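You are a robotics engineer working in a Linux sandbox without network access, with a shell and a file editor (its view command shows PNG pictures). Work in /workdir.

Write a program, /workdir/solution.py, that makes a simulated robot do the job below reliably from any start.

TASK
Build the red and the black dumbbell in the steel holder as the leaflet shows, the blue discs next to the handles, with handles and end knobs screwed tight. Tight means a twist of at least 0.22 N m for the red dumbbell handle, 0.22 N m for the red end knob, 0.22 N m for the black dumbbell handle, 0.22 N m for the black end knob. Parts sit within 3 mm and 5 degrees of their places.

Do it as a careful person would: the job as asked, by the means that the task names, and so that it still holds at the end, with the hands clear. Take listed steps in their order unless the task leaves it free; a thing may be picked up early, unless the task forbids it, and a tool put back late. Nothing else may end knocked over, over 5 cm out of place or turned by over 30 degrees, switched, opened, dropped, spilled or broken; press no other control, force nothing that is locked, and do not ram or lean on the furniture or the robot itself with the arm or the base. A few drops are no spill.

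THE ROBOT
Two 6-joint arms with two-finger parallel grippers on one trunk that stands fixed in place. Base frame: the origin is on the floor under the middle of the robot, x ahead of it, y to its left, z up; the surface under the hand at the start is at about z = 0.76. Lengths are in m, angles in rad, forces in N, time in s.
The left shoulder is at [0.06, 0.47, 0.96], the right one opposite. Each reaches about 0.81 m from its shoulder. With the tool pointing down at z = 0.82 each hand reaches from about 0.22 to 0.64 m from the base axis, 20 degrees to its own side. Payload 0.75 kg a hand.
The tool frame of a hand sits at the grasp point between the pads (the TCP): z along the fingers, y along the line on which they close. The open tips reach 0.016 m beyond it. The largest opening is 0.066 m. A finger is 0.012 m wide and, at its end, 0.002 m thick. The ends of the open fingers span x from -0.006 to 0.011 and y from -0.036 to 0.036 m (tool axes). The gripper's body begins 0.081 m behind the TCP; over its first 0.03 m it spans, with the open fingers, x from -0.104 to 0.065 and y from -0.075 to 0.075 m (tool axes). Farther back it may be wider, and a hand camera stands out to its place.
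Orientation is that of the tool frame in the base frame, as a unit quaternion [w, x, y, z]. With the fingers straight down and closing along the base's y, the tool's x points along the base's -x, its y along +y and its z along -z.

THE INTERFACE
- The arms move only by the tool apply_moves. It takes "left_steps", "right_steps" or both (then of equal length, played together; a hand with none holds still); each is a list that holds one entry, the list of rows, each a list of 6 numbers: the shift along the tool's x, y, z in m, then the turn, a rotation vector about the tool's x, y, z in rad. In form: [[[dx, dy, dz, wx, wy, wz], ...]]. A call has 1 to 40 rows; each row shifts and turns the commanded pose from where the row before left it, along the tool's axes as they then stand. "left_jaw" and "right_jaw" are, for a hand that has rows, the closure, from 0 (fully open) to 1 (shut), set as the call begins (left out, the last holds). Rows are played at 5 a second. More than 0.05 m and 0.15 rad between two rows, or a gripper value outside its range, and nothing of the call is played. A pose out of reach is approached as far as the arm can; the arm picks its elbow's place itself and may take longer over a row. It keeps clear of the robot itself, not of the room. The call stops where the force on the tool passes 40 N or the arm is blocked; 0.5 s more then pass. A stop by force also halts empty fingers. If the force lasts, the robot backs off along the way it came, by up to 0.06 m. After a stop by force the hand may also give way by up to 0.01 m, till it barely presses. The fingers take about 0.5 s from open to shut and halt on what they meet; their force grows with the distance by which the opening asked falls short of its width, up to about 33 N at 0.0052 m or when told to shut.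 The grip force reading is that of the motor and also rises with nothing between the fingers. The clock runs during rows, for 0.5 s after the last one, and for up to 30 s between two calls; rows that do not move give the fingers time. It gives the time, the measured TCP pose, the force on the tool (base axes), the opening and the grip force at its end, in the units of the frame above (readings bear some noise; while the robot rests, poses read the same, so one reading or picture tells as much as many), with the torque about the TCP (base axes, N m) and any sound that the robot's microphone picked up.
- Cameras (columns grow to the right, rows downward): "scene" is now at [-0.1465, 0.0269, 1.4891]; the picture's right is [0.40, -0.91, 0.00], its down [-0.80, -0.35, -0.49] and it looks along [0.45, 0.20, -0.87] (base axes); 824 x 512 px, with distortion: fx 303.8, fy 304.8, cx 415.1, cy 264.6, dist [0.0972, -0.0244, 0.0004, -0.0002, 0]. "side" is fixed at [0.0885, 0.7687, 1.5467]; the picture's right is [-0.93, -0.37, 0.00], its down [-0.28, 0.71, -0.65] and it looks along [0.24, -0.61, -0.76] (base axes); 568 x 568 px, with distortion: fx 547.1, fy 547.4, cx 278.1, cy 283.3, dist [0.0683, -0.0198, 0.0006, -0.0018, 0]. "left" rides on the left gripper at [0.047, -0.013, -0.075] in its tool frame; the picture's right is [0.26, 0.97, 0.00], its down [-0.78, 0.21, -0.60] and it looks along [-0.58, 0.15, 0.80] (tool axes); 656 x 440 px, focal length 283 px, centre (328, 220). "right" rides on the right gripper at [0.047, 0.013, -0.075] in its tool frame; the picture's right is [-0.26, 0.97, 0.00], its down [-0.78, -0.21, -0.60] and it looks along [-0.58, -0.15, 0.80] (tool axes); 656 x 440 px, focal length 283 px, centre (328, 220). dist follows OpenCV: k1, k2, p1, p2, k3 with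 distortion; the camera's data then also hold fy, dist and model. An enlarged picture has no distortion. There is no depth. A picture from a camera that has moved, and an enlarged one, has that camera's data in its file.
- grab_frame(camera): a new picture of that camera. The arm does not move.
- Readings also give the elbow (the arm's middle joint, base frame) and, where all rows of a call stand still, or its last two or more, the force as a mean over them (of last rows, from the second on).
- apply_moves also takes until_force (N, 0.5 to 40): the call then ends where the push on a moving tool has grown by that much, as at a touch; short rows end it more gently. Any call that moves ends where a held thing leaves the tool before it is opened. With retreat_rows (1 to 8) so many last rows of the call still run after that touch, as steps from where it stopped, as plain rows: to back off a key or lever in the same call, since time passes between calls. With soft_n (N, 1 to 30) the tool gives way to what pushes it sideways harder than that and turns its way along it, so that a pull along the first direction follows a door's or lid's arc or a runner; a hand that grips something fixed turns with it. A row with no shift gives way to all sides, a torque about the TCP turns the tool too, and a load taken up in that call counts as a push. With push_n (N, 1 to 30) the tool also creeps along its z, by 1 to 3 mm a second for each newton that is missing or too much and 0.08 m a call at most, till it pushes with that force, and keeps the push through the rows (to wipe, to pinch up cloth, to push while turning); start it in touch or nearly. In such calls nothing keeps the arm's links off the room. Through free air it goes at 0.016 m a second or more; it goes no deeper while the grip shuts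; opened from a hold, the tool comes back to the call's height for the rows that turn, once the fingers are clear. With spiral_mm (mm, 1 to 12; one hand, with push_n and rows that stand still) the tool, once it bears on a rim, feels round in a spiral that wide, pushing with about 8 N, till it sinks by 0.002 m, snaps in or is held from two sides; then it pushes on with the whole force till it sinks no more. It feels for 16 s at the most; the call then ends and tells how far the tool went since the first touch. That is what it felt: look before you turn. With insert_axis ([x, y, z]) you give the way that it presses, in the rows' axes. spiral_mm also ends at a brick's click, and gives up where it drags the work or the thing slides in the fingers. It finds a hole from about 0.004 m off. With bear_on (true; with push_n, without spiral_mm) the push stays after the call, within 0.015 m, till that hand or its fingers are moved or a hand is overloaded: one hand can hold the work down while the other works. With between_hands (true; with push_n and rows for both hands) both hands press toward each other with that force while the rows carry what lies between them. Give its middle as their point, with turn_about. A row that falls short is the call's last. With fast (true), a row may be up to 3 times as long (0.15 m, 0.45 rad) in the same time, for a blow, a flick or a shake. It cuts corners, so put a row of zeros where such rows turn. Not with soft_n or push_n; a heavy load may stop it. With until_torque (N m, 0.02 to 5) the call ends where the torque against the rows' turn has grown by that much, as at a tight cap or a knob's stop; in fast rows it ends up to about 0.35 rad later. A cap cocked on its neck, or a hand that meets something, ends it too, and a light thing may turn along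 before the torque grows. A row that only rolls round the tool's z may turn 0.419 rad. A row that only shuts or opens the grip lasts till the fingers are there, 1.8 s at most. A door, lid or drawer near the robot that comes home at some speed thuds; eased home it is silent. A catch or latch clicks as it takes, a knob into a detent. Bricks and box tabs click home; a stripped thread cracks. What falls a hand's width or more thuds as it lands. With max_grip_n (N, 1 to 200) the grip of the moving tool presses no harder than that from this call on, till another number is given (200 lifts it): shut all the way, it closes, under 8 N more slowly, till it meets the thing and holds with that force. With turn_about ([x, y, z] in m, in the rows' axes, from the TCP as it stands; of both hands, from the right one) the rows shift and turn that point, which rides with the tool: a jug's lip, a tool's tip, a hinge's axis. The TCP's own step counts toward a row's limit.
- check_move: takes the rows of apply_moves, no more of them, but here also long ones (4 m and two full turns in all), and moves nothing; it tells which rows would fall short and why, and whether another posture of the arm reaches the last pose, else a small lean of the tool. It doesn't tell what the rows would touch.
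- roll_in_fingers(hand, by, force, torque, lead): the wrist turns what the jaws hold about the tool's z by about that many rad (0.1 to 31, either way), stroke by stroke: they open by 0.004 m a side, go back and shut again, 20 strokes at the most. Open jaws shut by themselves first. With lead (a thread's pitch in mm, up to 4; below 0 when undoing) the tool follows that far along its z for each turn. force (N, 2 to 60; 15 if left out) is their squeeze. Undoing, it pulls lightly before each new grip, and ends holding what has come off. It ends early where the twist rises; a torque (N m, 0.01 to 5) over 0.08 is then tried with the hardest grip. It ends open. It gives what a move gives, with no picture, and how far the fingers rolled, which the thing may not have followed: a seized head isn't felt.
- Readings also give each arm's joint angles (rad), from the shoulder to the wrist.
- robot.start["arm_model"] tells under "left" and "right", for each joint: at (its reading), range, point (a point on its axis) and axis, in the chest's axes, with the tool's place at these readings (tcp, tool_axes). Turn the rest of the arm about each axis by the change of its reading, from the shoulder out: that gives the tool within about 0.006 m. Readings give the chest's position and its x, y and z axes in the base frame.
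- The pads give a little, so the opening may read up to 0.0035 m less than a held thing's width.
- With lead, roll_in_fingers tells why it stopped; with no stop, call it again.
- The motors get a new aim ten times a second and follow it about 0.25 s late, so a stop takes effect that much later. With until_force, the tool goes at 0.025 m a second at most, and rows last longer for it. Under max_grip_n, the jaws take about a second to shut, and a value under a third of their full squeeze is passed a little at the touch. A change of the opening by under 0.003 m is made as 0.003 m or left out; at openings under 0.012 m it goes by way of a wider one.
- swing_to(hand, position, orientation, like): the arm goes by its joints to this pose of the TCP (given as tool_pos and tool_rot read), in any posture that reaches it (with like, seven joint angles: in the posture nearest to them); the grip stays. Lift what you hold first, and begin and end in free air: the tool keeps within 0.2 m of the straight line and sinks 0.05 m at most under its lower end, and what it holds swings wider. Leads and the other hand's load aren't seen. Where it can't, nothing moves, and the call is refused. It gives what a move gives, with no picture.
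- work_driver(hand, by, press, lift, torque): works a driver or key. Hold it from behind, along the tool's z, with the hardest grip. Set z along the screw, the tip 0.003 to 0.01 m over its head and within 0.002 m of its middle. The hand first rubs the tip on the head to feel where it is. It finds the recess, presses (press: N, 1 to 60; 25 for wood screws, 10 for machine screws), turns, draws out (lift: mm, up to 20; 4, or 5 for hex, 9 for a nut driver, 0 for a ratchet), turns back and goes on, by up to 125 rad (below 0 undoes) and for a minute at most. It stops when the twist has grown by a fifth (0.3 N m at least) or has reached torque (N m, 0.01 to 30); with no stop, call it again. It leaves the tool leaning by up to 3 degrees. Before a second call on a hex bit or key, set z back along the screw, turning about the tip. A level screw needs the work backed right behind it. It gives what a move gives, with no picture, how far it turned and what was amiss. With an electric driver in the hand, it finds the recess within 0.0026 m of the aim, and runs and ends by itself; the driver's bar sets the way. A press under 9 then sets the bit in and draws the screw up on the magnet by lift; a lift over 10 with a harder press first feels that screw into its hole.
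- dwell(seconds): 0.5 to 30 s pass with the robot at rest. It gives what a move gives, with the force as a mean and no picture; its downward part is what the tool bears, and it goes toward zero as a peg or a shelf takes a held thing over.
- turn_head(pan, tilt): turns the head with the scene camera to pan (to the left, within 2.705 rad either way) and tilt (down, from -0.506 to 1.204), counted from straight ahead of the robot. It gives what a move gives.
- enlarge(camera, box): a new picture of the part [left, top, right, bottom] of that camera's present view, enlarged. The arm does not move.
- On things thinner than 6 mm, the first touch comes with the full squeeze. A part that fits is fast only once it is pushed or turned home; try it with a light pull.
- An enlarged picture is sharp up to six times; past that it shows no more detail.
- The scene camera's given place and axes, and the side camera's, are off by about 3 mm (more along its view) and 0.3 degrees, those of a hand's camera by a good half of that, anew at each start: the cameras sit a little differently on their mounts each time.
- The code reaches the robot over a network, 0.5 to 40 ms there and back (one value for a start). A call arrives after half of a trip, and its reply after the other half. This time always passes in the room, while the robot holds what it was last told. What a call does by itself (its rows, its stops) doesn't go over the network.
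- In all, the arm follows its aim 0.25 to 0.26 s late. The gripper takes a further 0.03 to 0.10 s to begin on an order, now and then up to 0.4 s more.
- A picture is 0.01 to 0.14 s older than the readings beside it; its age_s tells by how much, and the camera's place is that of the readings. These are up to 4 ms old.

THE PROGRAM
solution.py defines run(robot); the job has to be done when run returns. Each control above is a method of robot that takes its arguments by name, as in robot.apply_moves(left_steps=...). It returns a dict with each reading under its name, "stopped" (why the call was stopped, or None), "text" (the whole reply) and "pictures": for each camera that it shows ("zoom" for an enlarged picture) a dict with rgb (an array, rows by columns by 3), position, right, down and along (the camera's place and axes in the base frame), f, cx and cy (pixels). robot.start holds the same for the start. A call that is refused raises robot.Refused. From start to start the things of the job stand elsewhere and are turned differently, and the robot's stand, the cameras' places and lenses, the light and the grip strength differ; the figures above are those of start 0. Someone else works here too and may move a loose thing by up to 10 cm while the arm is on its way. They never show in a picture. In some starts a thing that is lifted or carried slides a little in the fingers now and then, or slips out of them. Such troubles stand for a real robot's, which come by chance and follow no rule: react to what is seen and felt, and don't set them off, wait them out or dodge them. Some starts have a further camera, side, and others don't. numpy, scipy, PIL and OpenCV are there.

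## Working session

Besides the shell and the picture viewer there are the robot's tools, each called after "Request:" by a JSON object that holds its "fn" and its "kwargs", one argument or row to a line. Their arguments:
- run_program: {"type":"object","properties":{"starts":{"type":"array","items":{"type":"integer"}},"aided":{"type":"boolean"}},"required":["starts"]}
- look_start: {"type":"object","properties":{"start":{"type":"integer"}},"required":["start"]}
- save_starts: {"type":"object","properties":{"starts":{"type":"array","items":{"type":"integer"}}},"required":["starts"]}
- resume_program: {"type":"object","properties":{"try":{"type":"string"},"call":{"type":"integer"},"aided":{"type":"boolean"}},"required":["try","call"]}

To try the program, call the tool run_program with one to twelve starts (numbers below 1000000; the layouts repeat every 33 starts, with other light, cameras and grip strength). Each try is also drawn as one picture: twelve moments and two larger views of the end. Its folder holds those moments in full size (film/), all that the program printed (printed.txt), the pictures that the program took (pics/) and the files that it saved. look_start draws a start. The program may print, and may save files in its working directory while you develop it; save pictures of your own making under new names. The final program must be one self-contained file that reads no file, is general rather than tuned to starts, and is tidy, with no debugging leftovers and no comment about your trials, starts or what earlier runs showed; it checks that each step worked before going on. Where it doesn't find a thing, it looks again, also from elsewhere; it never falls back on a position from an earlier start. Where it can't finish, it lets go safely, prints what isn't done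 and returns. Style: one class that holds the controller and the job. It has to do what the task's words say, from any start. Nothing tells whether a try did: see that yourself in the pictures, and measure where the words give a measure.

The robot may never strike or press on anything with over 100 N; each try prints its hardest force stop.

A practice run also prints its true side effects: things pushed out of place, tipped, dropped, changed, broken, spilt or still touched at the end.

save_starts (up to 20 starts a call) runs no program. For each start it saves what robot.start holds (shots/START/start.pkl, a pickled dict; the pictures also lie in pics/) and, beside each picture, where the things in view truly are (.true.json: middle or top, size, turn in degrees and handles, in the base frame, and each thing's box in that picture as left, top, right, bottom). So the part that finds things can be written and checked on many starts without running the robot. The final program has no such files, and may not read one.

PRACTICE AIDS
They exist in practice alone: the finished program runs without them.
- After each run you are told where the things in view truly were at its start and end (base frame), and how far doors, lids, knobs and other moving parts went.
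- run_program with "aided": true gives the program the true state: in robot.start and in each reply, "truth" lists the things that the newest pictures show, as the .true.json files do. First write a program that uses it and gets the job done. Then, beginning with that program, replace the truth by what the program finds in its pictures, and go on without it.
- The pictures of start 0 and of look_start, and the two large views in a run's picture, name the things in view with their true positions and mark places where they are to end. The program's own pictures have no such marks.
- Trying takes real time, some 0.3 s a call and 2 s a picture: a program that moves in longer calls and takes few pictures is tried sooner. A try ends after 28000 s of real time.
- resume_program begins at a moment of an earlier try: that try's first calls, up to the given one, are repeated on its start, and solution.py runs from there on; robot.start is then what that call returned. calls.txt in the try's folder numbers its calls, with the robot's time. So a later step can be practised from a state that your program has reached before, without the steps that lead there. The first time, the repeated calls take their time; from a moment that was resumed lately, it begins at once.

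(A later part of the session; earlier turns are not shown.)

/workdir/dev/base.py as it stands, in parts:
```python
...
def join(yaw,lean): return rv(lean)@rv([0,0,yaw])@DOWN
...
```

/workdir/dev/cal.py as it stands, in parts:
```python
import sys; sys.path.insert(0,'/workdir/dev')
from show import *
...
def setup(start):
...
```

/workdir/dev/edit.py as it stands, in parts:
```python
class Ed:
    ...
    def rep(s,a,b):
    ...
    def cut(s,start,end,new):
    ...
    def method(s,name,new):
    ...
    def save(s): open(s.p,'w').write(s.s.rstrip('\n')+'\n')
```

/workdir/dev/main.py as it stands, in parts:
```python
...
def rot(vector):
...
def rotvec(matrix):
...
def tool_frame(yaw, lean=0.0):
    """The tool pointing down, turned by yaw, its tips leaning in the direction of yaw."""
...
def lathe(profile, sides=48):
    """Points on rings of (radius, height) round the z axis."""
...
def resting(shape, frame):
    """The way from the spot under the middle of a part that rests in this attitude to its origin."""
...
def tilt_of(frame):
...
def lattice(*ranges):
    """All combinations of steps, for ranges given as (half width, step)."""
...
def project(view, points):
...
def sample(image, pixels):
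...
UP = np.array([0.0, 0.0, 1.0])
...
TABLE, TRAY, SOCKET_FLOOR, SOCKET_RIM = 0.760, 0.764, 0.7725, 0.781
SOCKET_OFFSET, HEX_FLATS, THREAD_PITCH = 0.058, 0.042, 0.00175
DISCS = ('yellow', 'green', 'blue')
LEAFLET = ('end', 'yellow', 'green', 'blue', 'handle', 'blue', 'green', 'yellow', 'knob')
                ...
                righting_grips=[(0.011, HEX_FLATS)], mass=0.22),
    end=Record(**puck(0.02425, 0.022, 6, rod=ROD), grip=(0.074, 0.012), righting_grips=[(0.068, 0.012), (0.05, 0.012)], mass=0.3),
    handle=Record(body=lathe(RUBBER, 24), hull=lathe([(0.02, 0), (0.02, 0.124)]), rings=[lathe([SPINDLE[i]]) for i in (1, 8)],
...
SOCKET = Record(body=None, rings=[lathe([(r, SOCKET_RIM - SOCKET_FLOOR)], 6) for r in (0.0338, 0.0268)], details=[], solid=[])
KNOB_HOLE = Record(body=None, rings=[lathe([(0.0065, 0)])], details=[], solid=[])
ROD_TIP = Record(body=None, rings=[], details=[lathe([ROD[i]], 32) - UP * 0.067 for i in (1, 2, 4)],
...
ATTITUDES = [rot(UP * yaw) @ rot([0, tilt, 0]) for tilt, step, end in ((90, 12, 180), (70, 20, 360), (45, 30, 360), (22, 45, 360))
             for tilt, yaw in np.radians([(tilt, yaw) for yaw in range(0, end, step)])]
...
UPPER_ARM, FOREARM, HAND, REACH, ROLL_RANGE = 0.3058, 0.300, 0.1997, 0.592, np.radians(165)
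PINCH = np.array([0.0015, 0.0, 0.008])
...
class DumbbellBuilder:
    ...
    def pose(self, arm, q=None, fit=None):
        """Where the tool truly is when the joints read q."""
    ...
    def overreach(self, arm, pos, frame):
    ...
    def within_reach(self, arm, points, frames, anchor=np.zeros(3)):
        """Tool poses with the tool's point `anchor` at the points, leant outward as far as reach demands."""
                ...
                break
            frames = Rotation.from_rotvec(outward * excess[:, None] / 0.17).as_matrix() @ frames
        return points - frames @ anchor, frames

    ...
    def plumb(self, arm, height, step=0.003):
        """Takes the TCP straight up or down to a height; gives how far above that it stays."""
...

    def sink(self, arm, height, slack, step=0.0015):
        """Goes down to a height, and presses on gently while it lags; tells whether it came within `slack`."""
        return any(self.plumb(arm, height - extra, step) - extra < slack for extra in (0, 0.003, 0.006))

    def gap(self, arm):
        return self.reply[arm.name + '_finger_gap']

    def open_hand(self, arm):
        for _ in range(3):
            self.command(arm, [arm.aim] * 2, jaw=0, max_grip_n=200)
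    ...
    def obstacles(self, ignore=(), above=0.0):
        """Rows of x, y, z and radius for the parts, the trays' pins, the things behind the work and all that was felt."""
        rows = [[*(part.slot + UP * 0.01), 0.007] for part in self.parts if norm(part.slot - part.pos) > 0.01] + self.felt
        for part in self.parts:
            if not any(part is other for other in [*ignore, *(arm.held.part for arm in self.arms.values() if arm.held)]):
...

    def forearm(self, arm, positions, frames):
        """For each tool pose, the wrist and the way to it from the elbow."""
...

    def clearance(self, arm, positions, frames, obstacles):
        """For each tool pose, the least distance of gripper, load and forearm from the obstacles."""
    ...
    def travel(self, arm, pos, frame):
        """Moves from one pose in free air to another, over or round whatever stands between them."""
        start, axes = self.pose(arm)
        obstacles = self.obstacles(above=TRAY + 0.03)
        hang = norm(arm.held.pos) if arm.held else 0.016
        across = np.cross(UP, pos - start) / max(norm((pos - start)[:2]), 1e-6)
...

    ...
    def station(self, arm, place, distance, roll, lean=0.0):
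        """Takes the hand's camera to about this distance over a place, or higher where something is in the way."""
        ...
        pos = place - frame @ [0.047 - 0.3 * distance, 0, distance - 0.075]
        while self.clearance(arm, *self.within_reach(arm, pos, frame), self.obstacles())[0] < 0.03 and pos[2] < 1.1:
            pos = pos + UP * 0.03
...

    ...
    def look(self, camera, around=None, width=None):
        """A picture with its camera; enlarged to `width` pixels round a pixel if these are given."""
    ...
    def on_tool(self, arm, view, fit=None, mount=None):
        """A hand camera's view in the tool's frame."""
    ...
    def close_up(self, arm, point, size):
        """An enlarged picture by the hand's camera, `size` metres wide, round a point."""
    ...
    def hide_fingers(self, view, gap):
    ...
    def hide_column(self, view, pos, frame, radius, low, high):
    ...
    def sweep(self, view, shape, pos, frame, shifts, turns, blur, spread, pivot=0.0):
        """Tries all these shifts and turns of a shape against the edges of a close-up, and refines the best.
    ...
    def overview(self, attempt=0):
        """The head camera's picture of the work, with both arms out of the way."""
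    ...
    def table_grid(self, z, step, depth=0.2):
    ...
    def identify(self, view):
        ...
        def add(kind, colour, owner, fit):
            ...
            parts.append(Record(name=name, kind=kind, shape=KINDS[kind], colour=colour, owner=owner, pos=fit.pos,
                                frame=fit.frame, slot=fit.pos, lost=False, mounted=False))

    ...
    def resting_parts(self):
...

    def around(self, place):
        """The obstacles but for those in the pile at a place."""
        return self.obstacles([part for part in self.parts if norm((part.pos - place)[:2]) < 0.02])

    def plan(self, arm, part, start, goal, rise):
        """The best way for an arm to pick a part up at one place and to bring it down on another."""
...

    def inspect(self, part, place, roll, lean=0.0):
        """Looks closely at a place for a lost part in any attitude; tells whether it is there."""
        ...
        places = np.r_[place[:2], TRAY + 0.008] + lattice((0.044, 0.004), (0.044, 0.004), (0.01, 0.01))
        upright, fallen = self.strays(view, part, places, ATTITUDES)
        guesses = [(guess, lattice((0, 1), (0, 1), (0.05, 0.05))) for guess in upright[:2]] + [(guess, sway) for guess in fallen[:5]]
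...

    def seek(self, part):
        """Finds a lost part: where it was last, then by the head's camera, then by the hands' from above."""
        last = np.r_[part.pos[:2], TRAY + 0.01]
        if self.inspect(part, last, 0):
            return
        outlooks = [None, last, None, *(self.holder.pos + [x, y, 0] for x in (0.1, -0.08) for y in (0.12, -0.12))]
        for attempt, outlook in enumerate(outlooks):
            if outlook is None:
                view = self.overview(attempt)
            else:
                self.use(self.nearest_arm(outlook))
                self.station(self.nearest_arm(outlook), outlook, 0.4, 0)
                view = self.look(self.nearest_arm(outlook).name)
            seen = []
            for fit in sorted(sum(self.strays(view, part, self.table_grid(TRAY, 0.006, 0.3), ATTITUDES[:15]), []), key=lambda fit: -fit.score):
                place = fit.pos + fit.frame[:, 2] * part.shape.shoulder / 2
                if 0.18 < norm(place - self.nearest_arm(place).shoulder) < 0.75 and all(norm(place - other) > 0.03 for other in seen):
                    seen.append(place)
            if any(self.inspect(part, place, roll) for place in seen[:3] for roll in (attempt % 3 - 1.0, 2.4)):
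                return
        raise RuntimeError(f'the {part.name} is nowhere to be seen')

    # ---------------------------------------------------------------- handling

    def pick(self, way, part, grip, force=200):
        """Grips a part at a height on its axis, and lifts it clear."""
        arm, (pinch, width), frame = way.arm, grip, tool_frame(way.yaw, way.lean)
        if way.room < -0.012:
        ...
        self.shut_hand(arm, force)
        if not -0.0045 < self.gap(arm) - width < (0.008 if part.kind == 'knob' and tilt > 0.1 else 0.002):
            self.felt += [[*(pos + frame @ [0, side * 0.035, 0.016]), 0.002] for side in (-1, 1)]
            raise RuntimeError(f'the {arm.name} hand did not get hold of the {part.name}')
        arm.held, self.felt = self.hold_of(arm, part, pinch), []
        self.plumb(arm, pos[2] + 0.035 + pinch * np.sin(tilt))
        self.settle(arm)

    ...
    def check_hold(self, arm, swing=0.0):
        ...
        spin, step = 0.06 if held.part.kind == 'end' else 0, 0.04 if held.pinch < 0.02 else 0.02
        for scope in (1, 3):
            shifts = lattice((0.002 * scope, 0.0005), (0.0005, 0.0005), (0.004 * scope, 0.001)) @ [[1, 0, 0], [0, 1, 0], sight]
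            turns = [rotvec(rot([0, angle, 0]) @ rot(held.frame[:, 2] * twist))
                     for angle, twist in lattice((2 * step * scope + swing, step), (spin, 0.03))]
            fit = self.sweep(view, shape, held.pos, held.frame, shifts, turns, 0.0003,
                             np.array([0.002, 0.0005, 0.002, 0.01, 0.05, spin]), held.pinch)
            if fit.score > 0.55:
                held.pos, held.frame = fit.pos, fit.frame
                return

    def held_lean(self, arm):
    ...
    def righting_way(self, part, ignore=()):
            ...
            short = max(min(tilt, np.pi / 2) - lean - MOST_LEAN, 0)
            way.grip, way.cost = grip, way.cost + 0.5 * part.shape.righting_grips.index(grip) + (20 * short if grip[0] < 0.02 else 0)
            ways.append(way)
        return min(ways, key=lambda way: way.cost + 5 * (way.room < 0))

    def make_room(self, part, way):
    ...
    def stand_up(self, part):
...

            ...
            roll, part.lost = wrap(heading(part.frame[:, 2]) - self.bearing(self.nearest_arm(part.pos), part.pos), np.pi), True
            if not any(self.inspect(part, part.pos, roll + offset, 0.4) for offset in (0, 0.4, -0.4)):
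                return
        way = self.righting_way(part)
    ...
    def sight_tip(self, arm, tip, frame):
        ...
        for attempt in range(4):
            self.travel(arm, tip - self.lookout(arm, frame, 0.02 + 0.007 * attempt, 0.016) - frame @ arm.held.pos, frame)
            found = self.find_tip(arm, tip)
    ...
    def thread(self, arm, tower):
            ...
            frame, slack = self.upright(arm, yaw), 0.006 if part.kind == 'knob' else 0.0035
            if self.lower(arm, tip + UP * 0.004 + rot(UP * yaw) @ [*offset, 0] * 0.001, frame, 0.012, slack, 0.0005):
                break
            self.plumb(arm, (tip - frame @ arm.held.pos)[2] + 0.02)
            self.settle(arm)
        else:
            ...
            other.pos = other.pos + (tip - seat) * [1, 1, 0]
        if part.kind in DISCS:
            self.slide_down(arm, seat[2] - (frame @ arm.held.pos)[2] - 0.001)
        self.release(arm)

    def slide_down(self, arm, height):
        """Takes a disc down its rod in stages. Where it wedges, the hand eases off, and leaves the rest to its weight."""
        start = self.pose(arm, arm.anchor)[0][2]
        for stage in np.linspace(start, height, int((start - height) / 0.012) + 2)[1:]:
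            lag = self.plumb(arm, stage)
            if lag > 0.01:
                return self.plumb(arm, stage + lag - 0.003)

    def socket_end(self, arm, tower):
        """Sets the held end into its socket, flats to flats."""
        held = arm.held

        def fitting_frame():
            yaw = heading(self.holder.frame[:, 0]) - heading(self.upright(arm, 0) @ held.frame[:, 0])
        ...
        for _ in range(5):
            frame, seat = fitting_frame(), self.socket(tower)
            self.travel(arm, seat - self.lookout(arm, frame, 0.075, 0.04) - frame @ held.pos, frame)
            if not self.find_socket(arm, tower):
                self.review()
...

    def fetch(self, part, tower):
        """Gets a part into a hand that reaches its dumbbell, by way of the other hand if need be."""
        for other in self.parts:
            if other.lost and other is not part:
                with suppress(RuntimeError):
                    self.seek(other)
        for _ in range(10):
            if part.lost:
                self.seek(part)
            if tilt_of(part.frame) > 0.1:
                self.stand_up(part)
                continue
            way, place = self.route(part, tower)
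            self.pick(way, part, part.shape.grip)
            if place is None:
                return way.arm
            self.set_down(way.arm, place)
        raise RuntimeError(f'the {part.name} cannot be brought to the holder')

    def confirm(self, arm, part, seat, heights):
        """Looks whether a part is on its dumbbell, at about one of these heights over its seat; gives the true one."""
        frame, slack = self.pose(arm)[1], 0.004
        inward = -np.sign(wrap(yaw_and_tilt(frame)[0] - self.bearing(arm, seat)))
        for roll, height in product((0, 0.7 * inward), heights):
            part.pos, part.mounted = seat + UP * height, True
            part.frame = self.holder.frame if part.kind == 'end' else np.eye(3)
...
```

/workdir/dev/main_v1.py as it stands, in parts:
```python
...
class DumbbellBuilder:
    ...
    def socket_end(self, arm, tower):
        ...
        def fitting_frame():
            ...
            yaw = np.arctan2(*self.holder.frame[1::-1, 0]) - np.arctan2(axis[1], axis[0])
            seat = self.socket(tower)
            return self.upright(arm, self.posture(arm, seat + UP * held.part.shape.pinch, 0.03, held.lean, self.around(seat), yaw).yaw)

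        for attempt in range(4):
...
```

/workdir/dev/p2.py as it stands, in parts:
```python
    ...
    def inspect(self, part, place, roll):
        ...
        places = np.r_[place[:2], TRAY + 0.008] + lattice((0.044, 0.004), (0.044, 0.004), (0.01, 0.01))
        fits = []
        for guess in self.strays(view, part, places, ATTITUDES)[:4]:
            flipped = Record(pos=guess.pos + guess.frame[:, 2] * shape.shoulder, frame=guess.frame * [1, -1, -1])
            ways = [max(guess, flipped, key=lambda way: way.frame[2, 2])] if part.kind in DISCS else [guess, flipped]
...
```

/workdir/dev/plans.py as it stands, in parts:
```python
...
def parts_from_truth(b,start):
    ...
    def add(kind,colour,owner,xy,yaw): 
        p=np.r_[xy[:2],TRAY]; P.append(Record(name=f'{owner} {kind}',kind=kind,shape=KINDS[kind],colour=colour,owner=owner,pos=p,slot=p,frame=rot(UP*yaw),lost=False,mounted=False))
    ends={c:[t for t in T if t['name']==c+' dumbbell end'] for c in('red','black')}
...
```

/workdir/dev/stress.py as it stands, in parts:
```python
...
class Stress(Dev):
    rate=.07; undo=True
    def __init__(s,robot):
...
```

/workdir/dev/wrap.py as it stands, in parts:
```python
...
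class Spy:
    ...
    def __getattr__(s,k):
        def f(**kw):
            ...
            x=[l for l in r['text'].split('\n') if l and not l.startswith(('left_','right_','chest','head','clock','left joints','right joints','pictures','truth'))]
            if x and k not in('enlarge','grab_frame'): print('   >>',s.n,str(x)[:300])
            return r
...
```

```bash
cd /workdir; cat > /tmp/e1.py <<'E'
import sys; sys.path.insert(0,'/workdir/dev')
from edit import Ed
e=Ed()
e.rep("righting_grips=[(0.068, 0.012), (0.05, 0.012)], mass=0.3),","mass=0.3,\n               righting_grips=[(0.068, 0.012), (0.05, 0.012), (0.011, HEX_FLATS)]),")
e.rep("outward * excess[:, None] / 0.17)","outward * excess[:, None] / (0.85 * (HAND + anchor[2])))")
e.method('sink','''
    def sink(self, arm, height, slack, step=0.0015):
        """Goes down to a height, and presses on gently while it lags; tells whether it came within `slack`."""
        for extra in (0, 0.003, 0.006):
            lag = self.plumb(arm, height - extra, step) - extra
            if lag < slack or self.reply[arm.name + '_ft_force'][2] > 15:
                break
        return lag < slack
''')
e.rep('''        """Rows of x, y, z and radius for the parts, the trays' pins, the things behind the work and all that was felt."""
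        rows = [[*(part.slot + UP * 0.01), 0.007] for part in self.parts if norm(part.slot - part.pos) > 0.01] + self.felt
''','''        """Rows of x, y, z and radius for the trays' pins, all that was felt, the sockets, the parts and the things behind the work."""
        rows = [[*(part.slot + UP * 0.01), 0.007] for part in self.parts if norm(part.slot - part.pos) > 0.01] + self.felt
        rows += [[*point, 0.005] for point in self.holder.pos + SOCKET_WALLS @ self.holder.frame.T]
''')
e.rep('''    def forearm(self''','''    def surroundings(self):
        """The obstacles for a hand on its way. Away from the work, other things may stand anywhere on the table."""
        places = [0.5, 0.05, TABLE + 0.17] + lattice((0.24, 0.08), (0.72, 0.08), (0, 1))
        work = np.array([self.holder.pos] + [part.slot for part in self.parts])
        places = places[norm(places[:, None, :2] - work[:, :2], axis=2).min(1) > 0.18]
        return np.vstack([self.obstacles(above=TRAY + 0.03), np.c_[places, np.full(len(places), 0.05)]])

    def forearm(self''')
e.rep("        obstacles = self.obstacles(above=TRAY + 0.03)\n","        obstacles = self.surroundings()\n")
e.rep("frame), self.obstacles())[0] < 0.03 and","frame), self.surroundings())[0] < 0.03 and")
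e.rep("KNOB_HOLE = ","SOCKET_WALLS = np.vstack([lathe([(0.028, SOCKET_RIM - TABLE)], 18) + [side * SOCKET_OFFSET, 0, 0] for side in (-1, 1)])\nKNOB_HOLE = ")
e.method('around','''
    def around(self, place):
        """The obstacles that stand out over a place, but for those in the pile there."""
        return self.obstacles([part for part in self.parts if norm((part.pos - place)[:2]) < 0.02], place[2] + 0.009)
''')
e.rep("frame=fit.frame, slot=fit.pos, lost=False, mounted=False))","frame=fit.frame, slot=fit.pos, lost=False, mounted=False, missed=[]))")
# inspect / seek
e.cut("    def inspect(self","        upright, fallen = ",'''    def inspect(self, part, place, roll, lean=0.0, rise=0.0):
        """Looks closely for a lost part, in any attitude, at a place or up to `rise` above it; tells whether it is there."""
        arm, shape, sway = self.nearest_arm(place), part.shape, lattice(*[(0.05, 0.05)] * 3)
        place = place + UP * (0.008 + rise / 2)
        self.use(arm)
        self.station(arm, place, 0.2 + 0.6 * shape.shoulder, roll, lean)
        view = self.close_up(arm, place, 0.2 + shape.shoulder)
        places = place + lattice((0.044, 0.004), (0.044, 0.004), (0.01 + rise / 2, 0.01))
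''')
e.method('seek','''
    def seek(self, part):
        """Looks for a lost part where it was last and on the rods there, then by the head's camera, then by the hands' from above.

        A like part in its last place is taken as lost too, since it may lie on that."""
        last = np.r_[part.pos[:2], TRAY]
        for other in self.resting_parts():
            other.lost = other.kind == part.kind and norm((other.pos - last)[:2]) < 0.03
        rods = [(seat, rise) for seat, rise in map(self.seat, self.towers.values()) if norm((seat - last)[:2]) < 0.05]
        if any(self.inspect(part, place, 0, rise=rise) for place, rise in [(last, 0), *rods]):
            return
        outlooks = [None, last, None, *(self.holder.pos + [x, y, 0] for x in (0.1, -0.08) for y in (0.12, -0.12))]
        for attempt, outlook in enumerate(outlooks):
            if outlook is None:
                view = self.overview(attempt)
            else:
                self.use(self.nearest_arm(outlook))
                self.station(self.nearest_arm(outlook), outlook, 0.4, 0)
                view = self.look(self.nearest_arm(outlook).name)
            seen, fits = [], sum(self.strays(view, part, self.table_grid(TRAY, 0.006, 0.3), ATTITUDES[:15]), [])
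            for fit in sorted(fits, key=lambda fit: 0.3 * norm(fit.pos - last) - fit.score):
                place = np.r_[(fit.pos + fit.frame[:, 2] * part.shape.shoulder / 2)[:2], TRAY]
                if 0.18 < norm(place - self.nearest_arm(place).shoulder) < 0.75 and all(norm(place - other) > 0.03 for other in seen):
                    seen.append(place)
            if any(self.inspect(part, place, roll) for place in seen[:3] for roll in (attempt % 3 - 1.0, 2.4)):
                return
''')
e.rep("""            if not any(self.inspect(part, part.pos, roll + offset, 0.4) for offset in (0, 0.4, -0.4)):
""","""            if not any(self.inspect(part, part.pos - resting(part.shape, part.frame), roll + offset, 0.4) for offset in (0, 0.4, -0.4)):
""")
e.method('fetch','''
    def fetch(self, part, tower):
        """Gets a part into a hand that reaches its dumbbell, by way of the other hand if need be.

        Lost parts that are tall are sought first, as the hands could run into them."""
        for other in sorted(self.parts, key=lambda other: (other.shape.height < 0.03, other is not part)):
            if other.lost and (other is part or other.shape.height > 0.03):
                self.seek(other)
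            elif other.lost:
                self.inspect(other, np.r_[other.pos[:2], TRAY], 0)
        for _ in range(10):
            if part.lost:
                raise RuntimeError(f'the {part.name} is nowhere to be seen')
            if tilt_of(part.frame) > 0.1:
                self.stand_up(part)
                if part.lost:
                    self.seek(part)
                continue
            way, place = self.route(part, tower)
            self.pick(way, part, part.shape.grip)
            if place is None:
                return way.arm
            self.set_down(way.arm, place)
        raise RuntimeError(f'the {part.name} cannot be brought to the holder')
''')
# pick
e.rep("""(0.008 if part.kind == 'knob' and tilt > 0.1 else 0.002):
            self.felt += [[*(pos + frame @ [0, side * 0.035, 0.016]), 0.002] for side in (-1, 1)]
""","""(0.008 if width == HEX_FLATS and tilt > 0.1 else 0.002):
            self.felt += [[*(pos + frame @ [0, side * 0.035, 0.016]), 0.002] for side in (-1, 1)]
            part.missed.append(grip)
""")
e.rep("""        arm.held, self.felt = self.hold_of(arm, part, pinch), []
        self.plumb(arm, pos[2] + 0.035 + pinch * np.sin(tilt))
""","""        arm.held, self.felt, part.missed = self.hold_of(arm, part, pinch), [], []
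        rods = [seat[2] + rise - part.pos[2] for seat, rise in map(self.seat, self.towers.values()) if norm((seat - part.pos)[:2]) < 0.02]
        self.plumb(arm, pos[2] + 0.035 + max([pinch * np.sin(tilt), *rods]))
""")
e.rep('''            way.grip, way.cost = grip, way.cost + 0.5 * part.shape.righting_grips.index(grip) + (20 * short if grip[0] < 0.02 else 0)
            ways.append(way)
        return min(ways, key=lambda way: way.cost + 5 * (way.room < 0))
''','''            way.grip = grip
            way.cost += (0.5 * part.shape.righting_grips.index(grip) + 20 * short * (grip[0] < 0.02)
                         + 6 * part.missed.count(grip) + 10 * (way.room < 0))
            ways.append(way)
        return min(ways, key=lambda way: way.cost)
''')
# check_hold
e.rep('''        for scope in (1, 3):
''','''        fits = []
        for scope in (1, 3):
''')
e.rep('''            fit = self.sweep(view, shape, held.pos, held.frame, shifts, turns, 0.0003,
                             np.array([0.002, 0.0005, 0.002, 0.01, 0.05, spin]), held.pinch)
            if fit.score > 0.55:
                held.pos, held.frame = fit.pos, fit.frame
                return
''','''            fits.append(self.sweep(view, shape, held.pos, held.frame, shifts, turns, 0.0003,
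                                   np.array([0.002, 0.0005, 0.002, 0.01, 0.05, spin]), held.pinch))
            fits[-1].score -= 0.02 * (scope - 1)
            if fits[-1].score > 0.7:
                break
        fit = max(fits, key=lambda fit: fit.score)
        if fit.score > 0.55:
            held.pos, held.frame = fit.pos, fit.frame
''')
# lookout
e.method('lookout','''
    def hold_beside(self, arm, target, frame, rise, room):
        """Takes the held part `rise` over a target, and so far aside that the camera has `room` round that in clear view."""
        held, shape = arm.held, arm.held.part.shape
        view = self.on_tool(arm, arm.camera)
        view.clear = np.ones(view.size, np.float32)
        self.hide_fingers(view, self.gap(arm))
        self.hide_column(view, held.pos, held.frame, shape.radius, 0, shape.shoulder)
        view.clear[[0, -1]] = view.clear[:, [0, -1]] = 0
        offsets = lattice((0.09, 0.003), (0.09, 0.003), (0, 1)) + UP * rise
        positions, frames = self.within_reach(arm, target + offsets, [frame] * len(offsets), held.pos)
        points = ((target - positions)[:, None] @ frames)[:, 0]
        free = sample(cv2.distanceTransform(view.clear.astype(np.uint8), cv2.DIST_L2, 5), project(view, points)[None])[0]
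        depth = (points - view.pos) @ view.axes[:, 2]
        free *= depth ** 2 / norm(points - view.pos, axis=1) / view.f
        best = (np.minimum(free, room) - 0.1 * norm(offsets, axis=1) - 0.02 * norm(frames[..., 2] - frame[:, 2], axis=1)).argmax()
        self.travel(arm, positions[best], frames[best])
''')
e.rep("self.travel(arm, tip - self.lookout(arm, frame, 0.02 + 0.007 * attempt, 0.016) - frame @ arm.held.pos, frame)","self.hold_beside(arm, tip, frame, 0.02 + 0.007 * attempt, 0.016 + 0.004 * attempt)")
e.rep('''            frame, seat = fitting_frame(), self.socket(tower)
            self.travel(arm, seat - self.lookout(arm, frame, 0.075, 0.04) - frame @ held.pos, frame)
''','''            seat = self.socket(tower)
            self.hold_beside(arm, seat, fitting_frame(), 0.075, 0.04)
''')
e.rep('''            if self.lower(arm, tip + UP * 0.004 + rot(UP * yaw) @ [*offset, 0] * 0.001, frame, 0.012, slack, 0.0005):
                break
            self.plumb(arm, (tip - frame @ arm.held.pos)[2] + 0.02)
''','''            entry = (tip - frame @ arm.held.pos)[2]
            if (self.lower(arm, tip + UP * 0.004 + rot(UP * yaw) @ [*offset, 0] * 0.001, frame, 0.012, slack, 0.0005)
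                    and (part.kind not in DISCS or self.slide_down(arm, entry - rise - 0.001) < entry - 0.008)):
                break
            self.plumb(arm, entry + 0.02)
''')
e.rep('''        if part.kind in DISCS:
            self.slide_down(arm, seat[2] - (frame @ arm.held.pos)[2] - 0.001)
''','')
e.method('slide_down','''
    def slide_down(self, arm, height):
        """Takes a disc down its rod in stages; gives the height that the TCP came to.

        Where the disc wedges, the hand eases off, and leaves the rest to its weight."""
        start = self.pose(arm, arm.anchor)[0][2]
        for stage in np.linspace(start, height, int((start - height) / 0.012) + 2)[1:]:
            lag = self.plumb(arm, stage)
            if lag > 0.01:
                self.plumb(arm, stage + lag - 0.003)
                break
        return stage + lag
''')
e.save()
E
python3 /tmp/e1.py && python3 -c "import sys; sys.path.insert(0,'dev'); import main" && diff <(cat dev/main_v4.py) dev/main.py | wc -l; cat dev/cal.py | head -30
```

```text
205
import sys; sys.path.insert(0,'/workdir/dev')
from show import *
import pnp
def setup(start):
    st=pickle.load(open(f'/workdir/shots/{start}/start.pkl','rb')); return DumbbellBuilder(Record(start=st,Refused=KeyError))
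def hview(b,arm,l):
    v=view(l)
    for side in (-1,1): b.hide(b.on_tool(arm,v),np.vstack([corners((-0.002, 0, 0.016), (0.008, 0.003, 0.016)), corners((-0.012, 0, -0.04), (0.027, 0.025, -0.04))])*[1,side,1]+[0,side*v.gap/2,0])
    return v
if __name__=='__main__':
    D=load(sys.argv[1]); L=D['log']; b=setup(int(sys.argv[2])); v=view(L[0]); b.holder=b.spot_holder(v); b.parts=b.identify(v)
    print([ (p.name,p.pos*1000) for p in b.parts if p.kind=='handle'])
    discs=[p for p in b.parts if p.kind in DISCS]
    for arm in b.arms.values():
        V=[hview(b,arm,l) for l in L if l['cam']==arm.name and l['tag']=='calibrate']
        if not V: continue
        for it in range(3):
            S=[(v,b.sight_discs(arm,v,discs),b.sight_fingertips(arm,v)) for v in V]; err,pl=b.adjust(arm,S,discs)
        print(arm.name,err,[len(s[1]) for s in S]); print(np.degrees(arm.fit[:6]),arm.fit[6:9]*1000,np.degrees(arm.fit[9:12]),arm.fit[12:15]*1000,np.degrees(arm.fit[15:]))
        for v,seen,(P,U,N) in S:
            w=b.in_room(arm,v); out=[]
            for d,m in seen:
                p=np.r_[pl[[x is d for x in discs].index(True)],TRAY]; f=b.track(w,d.shape,d.colour,p,np.eye(3),np.array([.005,.005,.005,1e-4,1e-4,1e-4]),.003); out.append((f.pos-p)*1000)
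            if out: print('  ',len(out),np.mean(out,0),np.std(out,0),'fing',((project(b.on_tool(arm,v),P)-U)*N).sum(1)[[0,-1]])
```

```bash
cd /workdir; diff dev/main_v4.py dev/main.py | cut -c1-170 | head -230; cat solution.py
```

```text
133c133,134
<     end=Record(**puck(0.02425, 0.022, 6, rod=ROD), grip=(0.074, 0.012), righting_grips=[(0.068, 0.012), (0.05, 0.012)], mass=0.3),
---
>     end=Record(**puck(0.02425, 0.022, 6, rod=ROD), grip=(0.074, 0.012), mass=0.3,
>                righting_grips=[(0.068, 0.012), (0.05, 0.012), (0.011, HEX_FLATS)]),
142a144
> SOCKET_WALLS = np.vstack([lathe([(0.028, SOCKET_RIM - TABLE)], 18) + [side * SOCKET_OFFSET, 0, 0] for side in (-1, 1)])
249c251
<             frames = Rotation.from_rotvec(outward * excess[:, None] / 0.17).as_matrix() @ frames
---
>             frames = Rotation.from_rotvec(outward * excess[:, None] / (0.85 * (HAND + anchor[2]))).as_matrix() @ frames
350c352,356
<         return any(self.plumb(arm, height - extra, step) - extra < slack for extra in (0, 0.003, 0.006))
---
>         for extra in (0, 0.003, 0.006):
>             lag = self.plumb(arm, height - extra, step) - extra
>             if lag < slack or self.reply[arm.name + '_ft_force'][2] > 15:
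>                 break
>         return lag < slack
370c376
<         """Rows of x, y, z and radius for the parts, the trays' pins, the things behind the work and all that was felt."""
---
>         """Rows of x, y, z and radius for the trays' pins, all that was felt, the sockets, the parts and the things behind the work."""
371a378
>         rows += [[*point, 0.005] for point in self.holder.pos + SOCKET_WALLS @ self.holder.frame.T]
381a389,395
>     def surroundings(self):
>         """The obstacles for a hand on its way. Away from the work, other things may stand anywhere on the table."""
>         places = [0.5, 0.05, TABLE + 0.17] + lattice((0.24, 0.08), (0.72, 0.08), (0, 1))
>         work = np.array([self.holder.pos] + [part.slot for part in self.parts])
>         places = places[norm(places[:, None, :2] - work[:, :2], axis=2).min(1) > 0.18]
>         return np.vstack([self.obstacles(above=TRAY + 0.03), np.c_[places, np.full(len(places), 0.05)]])
> 
414c428
<         obstacles = self.obstacles(above=TRAY + 0.03)
---
>         obstacles = self.surroundings()
479c493
<         while self.clearance(arm, *self.within_reach(arm, pos, frame), self.obstacles())[0] < 0.03 and pos[2] < 1.1:
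---
>         while self.clearance(arm, *self.within_reach(arm, pos, frame), self.surroundings())[0] < 0.03 and pos[2] < 1.1:
765c779
<                                 frame=fit.frame, slot=fit.pos, lost=False, mounted=False))
---
>                                 frame=fit.frame, slot=fit.pos, lost=False, mounted=False, missed=[]))
922,923c936,937
<         """The obstacles but for those in the pile at a place."""
<         return self.obstacles([part for part in self.parts if norm((part.pos - place)[:2]) < 0.02])
---
>         """The obstacles that stand out over a place, but for those in the pile there."""
>         return self.obstacles([part for part in self.parts if norm((part.pos - place)[:2]) < 0.02], place[2] + 0.009)
1016,1017c1030,1031
<     def inspect(self, part, place, roll, lean=0.0):
<         """Looks closely at a place for a lost part in any attitude; tells whether it is there."""
---
>     def inspect(self, part, place, roll, lean=0.0, rise=0.0):
>         """Looks closely for a lost part, in any attitude, at a place or up to `rise` above it; tells whether it is there."""
1018a1033
>         place = place + UP * (0.008 + rise / 2)
1022c1037
<         places = np.r_[place[:2], TRAY + 0.008] + lattice((0.044, 0.004), (0.044, 0.004), (0.01, 0.01))
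---
>         places = place + lattice((0.044, 0.004), (0.044, 0.004), (0.01 + rise / 2, 0.01))
1047,1049c1062,1069
<         """Finds a lost part: where it was last, then by the head's camera, then by the hands' from above."""
<         last = np.r_[part.pos[:2], TRAY + 0.01]
<         if self.inspect(part, last, 0):
---
>         """Looks for a lost part where it was last and on the rods there, then by the head's camera, then by the hands' from above.
> 
>         A like part in its last place is taken as lost too, since it may lie on that."""
>         last = np.r_[part.pos[:2], TRAY]
>         for other in self.resting_parts():
>             other.lost = other.kind == part.kind and norm((other.pos - last)[:2]) < 0.03
>         rods = [(seat, rise) for seat, rise in map(self.seat, self.towers.values()) if norm((seat - last)[:2]) < 0.05]
>         if any(self.inspect(part, place, 0, rise=rise) for place, rise in [(last, 0), *rods]):
1059,1061c1079,1081
<             seen = []
<             for fit in sorted(sum(self.strays(view, part, self.table_grid(TRAY, 0.006, 0.3), ATTITUDES[:15]), []), key=lambda fit: -fit.score):
<                 place = fit.pos + fit.frame[:, 2] * part.shape.shoulder / 2
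---
>             seen, fits = [], sum(self.strays(view, part, self.table_grid(TRAY, 0.006, 0.3), ATTITUDES[:15]), [])
>             for fit in sorted(fits, key=lambda fit: 0.3 * norm(fit.pos - last) - fit.score):
>                 place = np.r_[(fit.pos + fit.frame[:, 2] * part.shape.shoulder / 2)[:2], TRAY]
1066d1085
<         raise RuntimeError(f'the {part.name} is nowhere to be seen')
1096c1115
<         if not -0.0045 < self.gap(arm) - width < (0.008 if part.kind == 'knob' and tilt > 0.1 else 0.002):
---
>         if not -0.0045 < self.gap(arm) - width < (0.008 if width == HEX_FLATS and tilt > 0.1 else 0.002):
1097a1117
>             part.missed.append(grip)
1099,1100c1119,1121
<         arm.held, self.felt = self.hold_of(arm, part, pinch), []
<         self.plumb(arm, pos[2] + 0.035 + pinch * np.sin(tilt))
---
>         arm.held, self.felt, part.missed = self.hold_of(arm, part, pinch), [], []
>         rods = [seat[2] + rise - part.pos[2] for seat, rise in map(self.seat, self.towers.values()) if norm((seat - part.pos)[:2]) < 0.02]
>         self.plumb(arm, pos[2] + 0.035 + max([pinch * np.sin(tilt), *rods]))
1120a1142
>         fits = []
1125,1129c1147,1154
<             fit = self.sweep(view, shape, held.pos, held.frame, shifts, turns, 0.0003,
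<                              np.array([0.002, 0.0005, 0.002, 0.01, 0.05, spin]), held.pinch)
<             if fit.score > 0.55:
<                 held.pos, held.frame = fit.pos, fit.frame
<                 return
---
>             fits.append(self.sweep(view, shape, held.pos, held.frame, shifts, turns, 0.0003,
>                                    np.array([0.002, 0.0005, 0.002, 0.01, 0.05, spin]), held.pinch))
>             fits[-1].score -= 0.02 * (scope - 1)
>             if fits[-1].score > 0.7:
>                 break
>         fit = max(fits, key=lambda fit: fit.score)
>         if fit.score > 0.55:
>             held.pos, held.frame = fit.pos, fit.frame
1190c1215,1217
<             way.grip, way.cost = grip, way.cost + 0.5 * part.shape.righting_grips.index(grip) + (20 * short if grip[0] < 0.02 else 0)
---
>             way.grip = grip
>             way.cost += (0.5 * part.shape.righting_grips.index(grip) + 20 * short * (grip[0] < 0.02)
>                          + 6 * part.missed.count(grip) + 10 * (way.room < 0))
1192c1219
<         return min(ways, key=lambda way: way.cost + 5 * (way.room < 0))
---
>         return min(ways, key=lambda way: way.cost)
1213c1240
<             if not any(self.inspect(part, part.pos, roll + offset, 0.4) for offset in (0, 0.4, -0.4)):
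---
>             if not any(self.inspect(part, part.pos - resting(part.shape, part.frame), roll + offset, 0.4) for offset in (0, 0.4, -0.4)):
1232,1233c1259,1260
<     def lookout(self, arm, frame, drop, room):
<         """The place beside the held part, `drop` under it, round which the camera has `room` in clear view."""
---
>     def hold_beside(self, arm, target, frame, rise, room):
>         """Takes the held part `rise` over a target, and so far aside that the camera has `room` round that in clear view."""
1240,1241c1267,1269
<         offsets = lattice((0.09, 0.003), (0.09, 0.003), (0, 1)) - UP * drop
<         points = held.pos + offsets @ frame
---
>         offsets = lattice((0.09, 0.003), (0.09, 0.003), (0, 1)) + UP * rise
>         positions, frames = self.within_reach(arm, target + offsets, [frame] * len(offsets), held.pos)
>         points = ((target - positions)[:, None] @ frames)[:, 0]
1245c1273,1274
<         return offsets[(np.minimum(free, room) - 0.1 * norm(offsets, axis=1)).argmax()]
---
>         best = (np.minimum(free, room) - 0.1 * norm(offsets, axis=1) - 0.02 * norm(frames[..., 2] - frame[:, 2], axis=1)).argmax()
>         self.travel(arm, positions[best], frames[best])
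1257c1286
<             self.travel(arm, tip - self.lookout(arm, frame, 0.02 + 0.007 * attempt, 0.016) - frame @ arm.held.pos, frame)
---
>             self.hold_beside(arm, tip, frame, 0.02 + 0.007 * attempt, 0.016 + 0.004 * attempt)
1275c1304,1306
<             if self.lower(arm, tip + UP * 0.004 + rot(UP * yaw) @ [*offset, 0] * 0.001, frame, 0.012, slack, 0.0005):
---
>             entry = (tip - frame @ arm.held.pos)[2]
>             if (self.lower(arm, tip + UP * 0.004 + rot(UP * yaw) @ [*offset, 0] * 0.001, frame, 0.012, slack, 0.0005)
>                     and (part.kind not in DISCS or self.slide_down(arm, entry - rise - 0.001) < entry - 0.008)):
1277c1308
<             self.plumb(arm, (tip - frame @ arm.held.pos)[2] + 0.02)
---
>             self.plumb(arm, entry + 0.02)
1283,1284d1313
<         if part.kind in DISCS:
<             self.slide_down(arm, seat[2] - (frame @ arm.held.pos)[2] - 0.001)
1288c1317,1319
<         """Takes a disc down its rod in stages. Where it wedges, the hand eases off, and leaves the rest to its weight."""
---
>         """Takes a disc down its rod in stages; gives the height that the TCP came to.
> 
>         Where the disc wedges, the hand eases off, and leaves the rest to its weight."""
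1293c1324,1326
<                 return self.plumb(arm, stage + lag - 0.003)
---
>                 self.plumb(arm, stage + lag - 0.003)
>                 break
>         return stage + lag
1305,1306c1338,1339
<             frame, seat = fitting_frame(), self.socket(tower)
<             self.travel(arm, seat - self.lookout(arm, frame, 0.075, 0.04) - frame @ held.pos, frame)
---
>             seat = self.socket(tower)
>             self.hold_beside(arm, seat, fitting_frame(), 0.075, 0.04)
1381,1385c1414,1421
<         """Gets a part into a hand that reaches its dumbbell, by way of the other hand if need be."""
<         for other in self.parts:
<             if other.lost and other is not part:
<                 with suppress(RuntimeError):
<                     self.seek(other)
---
>         """Gets a part into a hand that reaches its dumbbell, by way of the other hand if need be.
> 
>         Lost parts that are tall are sought first, as the hands could run into them."""
>         for other in sorted(self.parts, key=lambda other: (other.shape.height < 0.03, other is not part)):
>             if other.lost and (other is part or other.shape.height > 0.03):
>                 self.seek(other)
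>             elif other.lost:
>                 self.inspect(other, np.r_[other.pos[:2], TRAY], 0)
1388c1424
<                 self.seek(part)
---
>                 raise RuntimeError(f'the {part.name} is nowhere to be seen')
1390a1427,1428
>                 if part.lost:
>                     self.seek(part)
import sys; sys.path.insert(0,'/workdir/dev')
from stress import *
def run(robot): go(robot,Stress)
```

```bash
cd /workdir; cat > /tmp/e2.py <<'E'
import sys; sys.path.insert(0,'/workdir/dev')
from edit import Ed
e=Ed()
e.method('around','''
    def pile(self, place):
        return [part for part in self.parts if norm((part.pos - place)[:2]) < 0.02]

    def around(self, place):
        """The obstacles that stand out over a place, but for those in the pile there."""
        return self.obstacles(self.pile(place), place[2] + 0.009)
''')
e.rep("self.obstacles([part, *ignore]), []","self.obstacles([*self.pile(part.pos), *ignore]), []")
e.save()
E
python3 /tmp/e2.py; sed -i 's/lost=False,mounted=False))/lost=False,mounted=False,missed=[]))/' dev/plans.py
cat > dev/views.py <<'E'
import sys,time; sys.path.insert(0,'/workdir/dev')
from plans import *
from multiprocessing import Pool
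L=load('031_start16')['log']; CAM={n:[l['arm'] for l in L if l['cam']==n][-1] for n in('left','right')}
def one(start):
    b=setup(start)
    if not parts_from_truth(b,start): return f'{start} incomplete'
    for n,a in b.arms.items(): a.camera=CAM[n].camera; a.mounts=CAM[n].mounts
    s=np.sign(b.holder.frame[1,0]); b.towers['red'].side=s; b.towers['black'].side=-s; out=[]; got=[]
    b.travel=lambda arm,p,f: got.append((p,f))
    for kind in LEAFLET:
        for tw in b.towers.values():
            part=b.choose(tw,kind); way,place=b.route(part,tw); n=0
            while place is not None and n<3: part.pos=place; way,place=b.route(part,tw); n+=1
            arm=way.arm; f=tool_frame(0,way.lean); pinch,w=part.shape.grip; b.gap=lambda a:w
            arm.held=Record(part=part,pinch=pinch,gap=w,frame=f.T,pos=PINCH-f.T[:,2]*pinch)
            seat,rise=b.seat(tw); yaw=b.carrying_posture(arm,seat,rise+.012).yaw; fr=b.upright(arm,yaw)
            tgt=seat if kind=='end' else seat+UP*rise
            b.hold_beside(arm,tgt,fr,*((.075,.04) if kind=='end' else (.02,.016))); p,m=got[-1]
            v=b.on_tool(arm,arm.camera); u=project(v,(tgt-p)@m); lean=np.degrees(norm(rotvec(m@fr.T)))
            ex=b.overreach(arm,seat+UP*(rise+.004)-fr@arm.held.pos,fr)
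            room=b.clearance(arm,p[None],m[None],b.obstacles())[0]
            if lean>1 or ex>-.003 or room<.012 or way.cost>3 or n>1: out.append(f'{tw.colour[0]}{kind[:2]} L{np.degrees(way.lean):.0f} c{way.cost:.1f} +{lean:.0f} ex{ex*1000:.0f} r{room*1000:.0f} u{u[0]:.0f},{u[1]:.0f}'+(' AGAIN' if n>1 else ''))
            arm.held=None; part.pos=seat; part.mounted=True; tw.parts.append(part)
    return f'{start} '+' | '.join(out)
if __name__=='__main__':
    for r in Pool(4).imap(one,range(33)): print(r)
E
nproc; OMP_NUM_THREADS=1 timeout 550 python3 dev/views.py
```

```text
2
row? [-0.62 -0.79 -0.  ]
row? [ 0.97  0.22 -0.  ]
row? [ 1.   -0.02  0.  ]
0 bbl L14 c1.4 +0 ex-210 r11 u435,67
1 bbl L14 c1.4 +0 ex-141 r11 u436,66 | bbl L0 c0.0 +1 ex-21 r20 u226,77 | bgr L0 c0.1 +1 ex-21 r20 u226,77
2 bbl L14 c1.4 +0 ex-135 r11 u441,71 | bbl L0 c0.1 +2 ex-16 r19 u224,78 | bye L0 c0.4 +2 ex-16 r19 u236,83 | bkn L0 c0.2 +2 ex-15 r19 u230,86
3 rbl L0 c0.2 +5 ex-7 r18 u226,77 | rgr L0 c0.2 +5 ex-7 r18 u233,74 | rye L0 c0.2 +5 ex-7 r18 u245,80 | rkn L0 c0.3 +5 ex-7 r18 u246,79
4 rbl L8 c0.6 +2 ex-14 r17 u442,72 | rgr L8 c0.7 +2 ex-14 r17 u429,76 | rye L20 c2.2 +0 ex-55 r9 u244,68 | rkn L8 c0.7 +2 ex-13 r18 u423,83
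5 rye L20 c2.2 +0 ex-105 r8 u254,60
6 bbl L14 c1.4 +0 ex-143 r11 u437,68
7 bbl L14 c1.4 +0 ex-120 r11 u437,69
8 bbl L14 c1.4 +0 ex-129 r11 u436,65 | bbl L0 c0.2 +4 ex-11 r19 u225,75 | bgr L0 c0.2 +4 ex-11 r19 u225,75 | bye L0 c0.2 +3 ex-11 r19 u243,87 | bkn L0 c0.3 +4 ex-10 r19 u231,83
9 bbl L14 c1.4 +0 ex-228 r11 u434,65
10 bbl L14 c1.4 +0 ex-128 r11 u436,68 | bbl L0 c0.2 +4 ex-10 r19 u222,81 | bgr L0 c0.3 +4 ex-10 r18 u228,76 | bye L0 c0.3 +4 ex-10 r19 u235,84 | bkn L0 c0.3 +4 ex-9 r19 u235,83
11 rye L20 c2.2 +0 ex-95 r8 u252,61
12 bye L14 c1.5 +0 ex-105 r12 u402,62 | bbl L8 c0.6 +1 ex-17 r17 u221,75 | bgr L14 c1.6 +0 ex-37 r12 u426,71
13 bkn L26 c3.9 +0 ex-127 r7 u411,63
14 ben L0 c0.0 +0 ex-128 r12 u225,70 | bbl L14 c1.4 +0 ex-174 r11 u437,70
15 bbl L14 c1.4 +0 ex-111 r11 u436,64
16 bbl L14 c2.0 +0 ex-169 r11 u435,66 | rbl L8 c0.7 +2 ex-12 r17 u221,80 | rgr L8 c0.7 +3 ex-12 r17 u228,76 | rye L8 c0.8 +3 ex-12 r17 u240,81 | rkn L8 c0.7 +2 ex-11 r18 u234,84
17 
18 bbl L14 c1.5 +0 ex-181 r11 u435,66
19 bgr L0 c0.0 +0 ex-30 r6 u243,67 | bbl L14 c1.3 +2 ex-13 r16 u220,77 | bgr L20 c2.2 +0 ex-35 r9 u430,70 | bye L14 c1.3 +2 ex-13 r16 u240,80 | bkn L20 c2.3 +0 ex-34 r9 u409,65
20 bbl L14 c1.4 +0 ex-140 r11 u434,64 | bbl L0 c0.0 +1 ex-20 r20 u221,75 | bgr L0 c0.1 +1 ex-20 r20 u233,77
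21 bkn L26 c3.5 +0 ex-144 r8 u423,74
22 bbl L14 c1.4 +0 ex-161 r11 u434,66
23 bbl L14 c1.4 +0 ex-152 r11 u437,70
24 bbl L14 c1.4 +0 ex-117 r11 u438,69
25 rbl L14 c1.4 +0 ex-113 r11 u216,71
26 bye L0 c0.0 +0 ex-29 r11 u254,74 | bgr L0 c0.0 +0 ex-29 r8 u242,68 | bbl L14 c1.3 +2 ex-13 r17 u220,79 | bgr L20 c2.2 +0 ex-34 r9 u429,69 | bye L14 c1.3 +2 ex-13 r16 u239,81 | bkn L20 c2.4 +0 ex-34 r9 u408,64
27 bbl L14 c1.5 +4 ex-6 r15 u219,73 | bgr L14 c1.5 +4 ex-6 r15 u219,73 | bye L14 c1.5 +4 ex-6 r16 u231,78 | bkn L14 c1.5 +3 ex-6 r17 u238,85
28 
29 rbl L0 c0.0 +2 ex-18 r19 u433,73 | rgr L0 c0.4 +1 ex-18 r20 u427,81 | rye L0 c0.4 +1 ex-18 r20 u415,83 | rkn L0 c0.4 +2 ex-18 r19 u414,83
30 rye L14 c1.5 +3 ex-5 r16 u236,79 | rgr L14 c1.5 +3 ex-5 r16 u225,80 | rye L20 c2.2 +0 ex-111 r8 u253,61
31 bbl L0 c0.3 +6 ex-5 r18 u225,71 | bgr L0 c0.3 +5 ex-5 r18 u230,80 | bye L0 c0.3 +5 ex-5 r18 u242,85 | bkn L26 c4.5 +0 ex-90 r8 u418,69
32 bbl L14 c1.4 +0 ex-150 r11 u437,67 | bkn L14 c1.6 +0 ex-74 r12 u403,63
```

```bash
cd /workdir; sed -i 's/rate=.07; undo=True/rate=.06; undo=False/' dev/stress.py; cp dev/main.py dev/main_v5.py; sed -i "s/if x and k not in('enlarge','grab_frame')/x=[l for l in x if not l.startswith('stops so far')]\n            if x and k not in('enlarge','grab_frame')/" dev/wrap.py; python3 -c "import sys; sys.path.insert(0,'dev'); import stress"
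```

```text
(no output)
```

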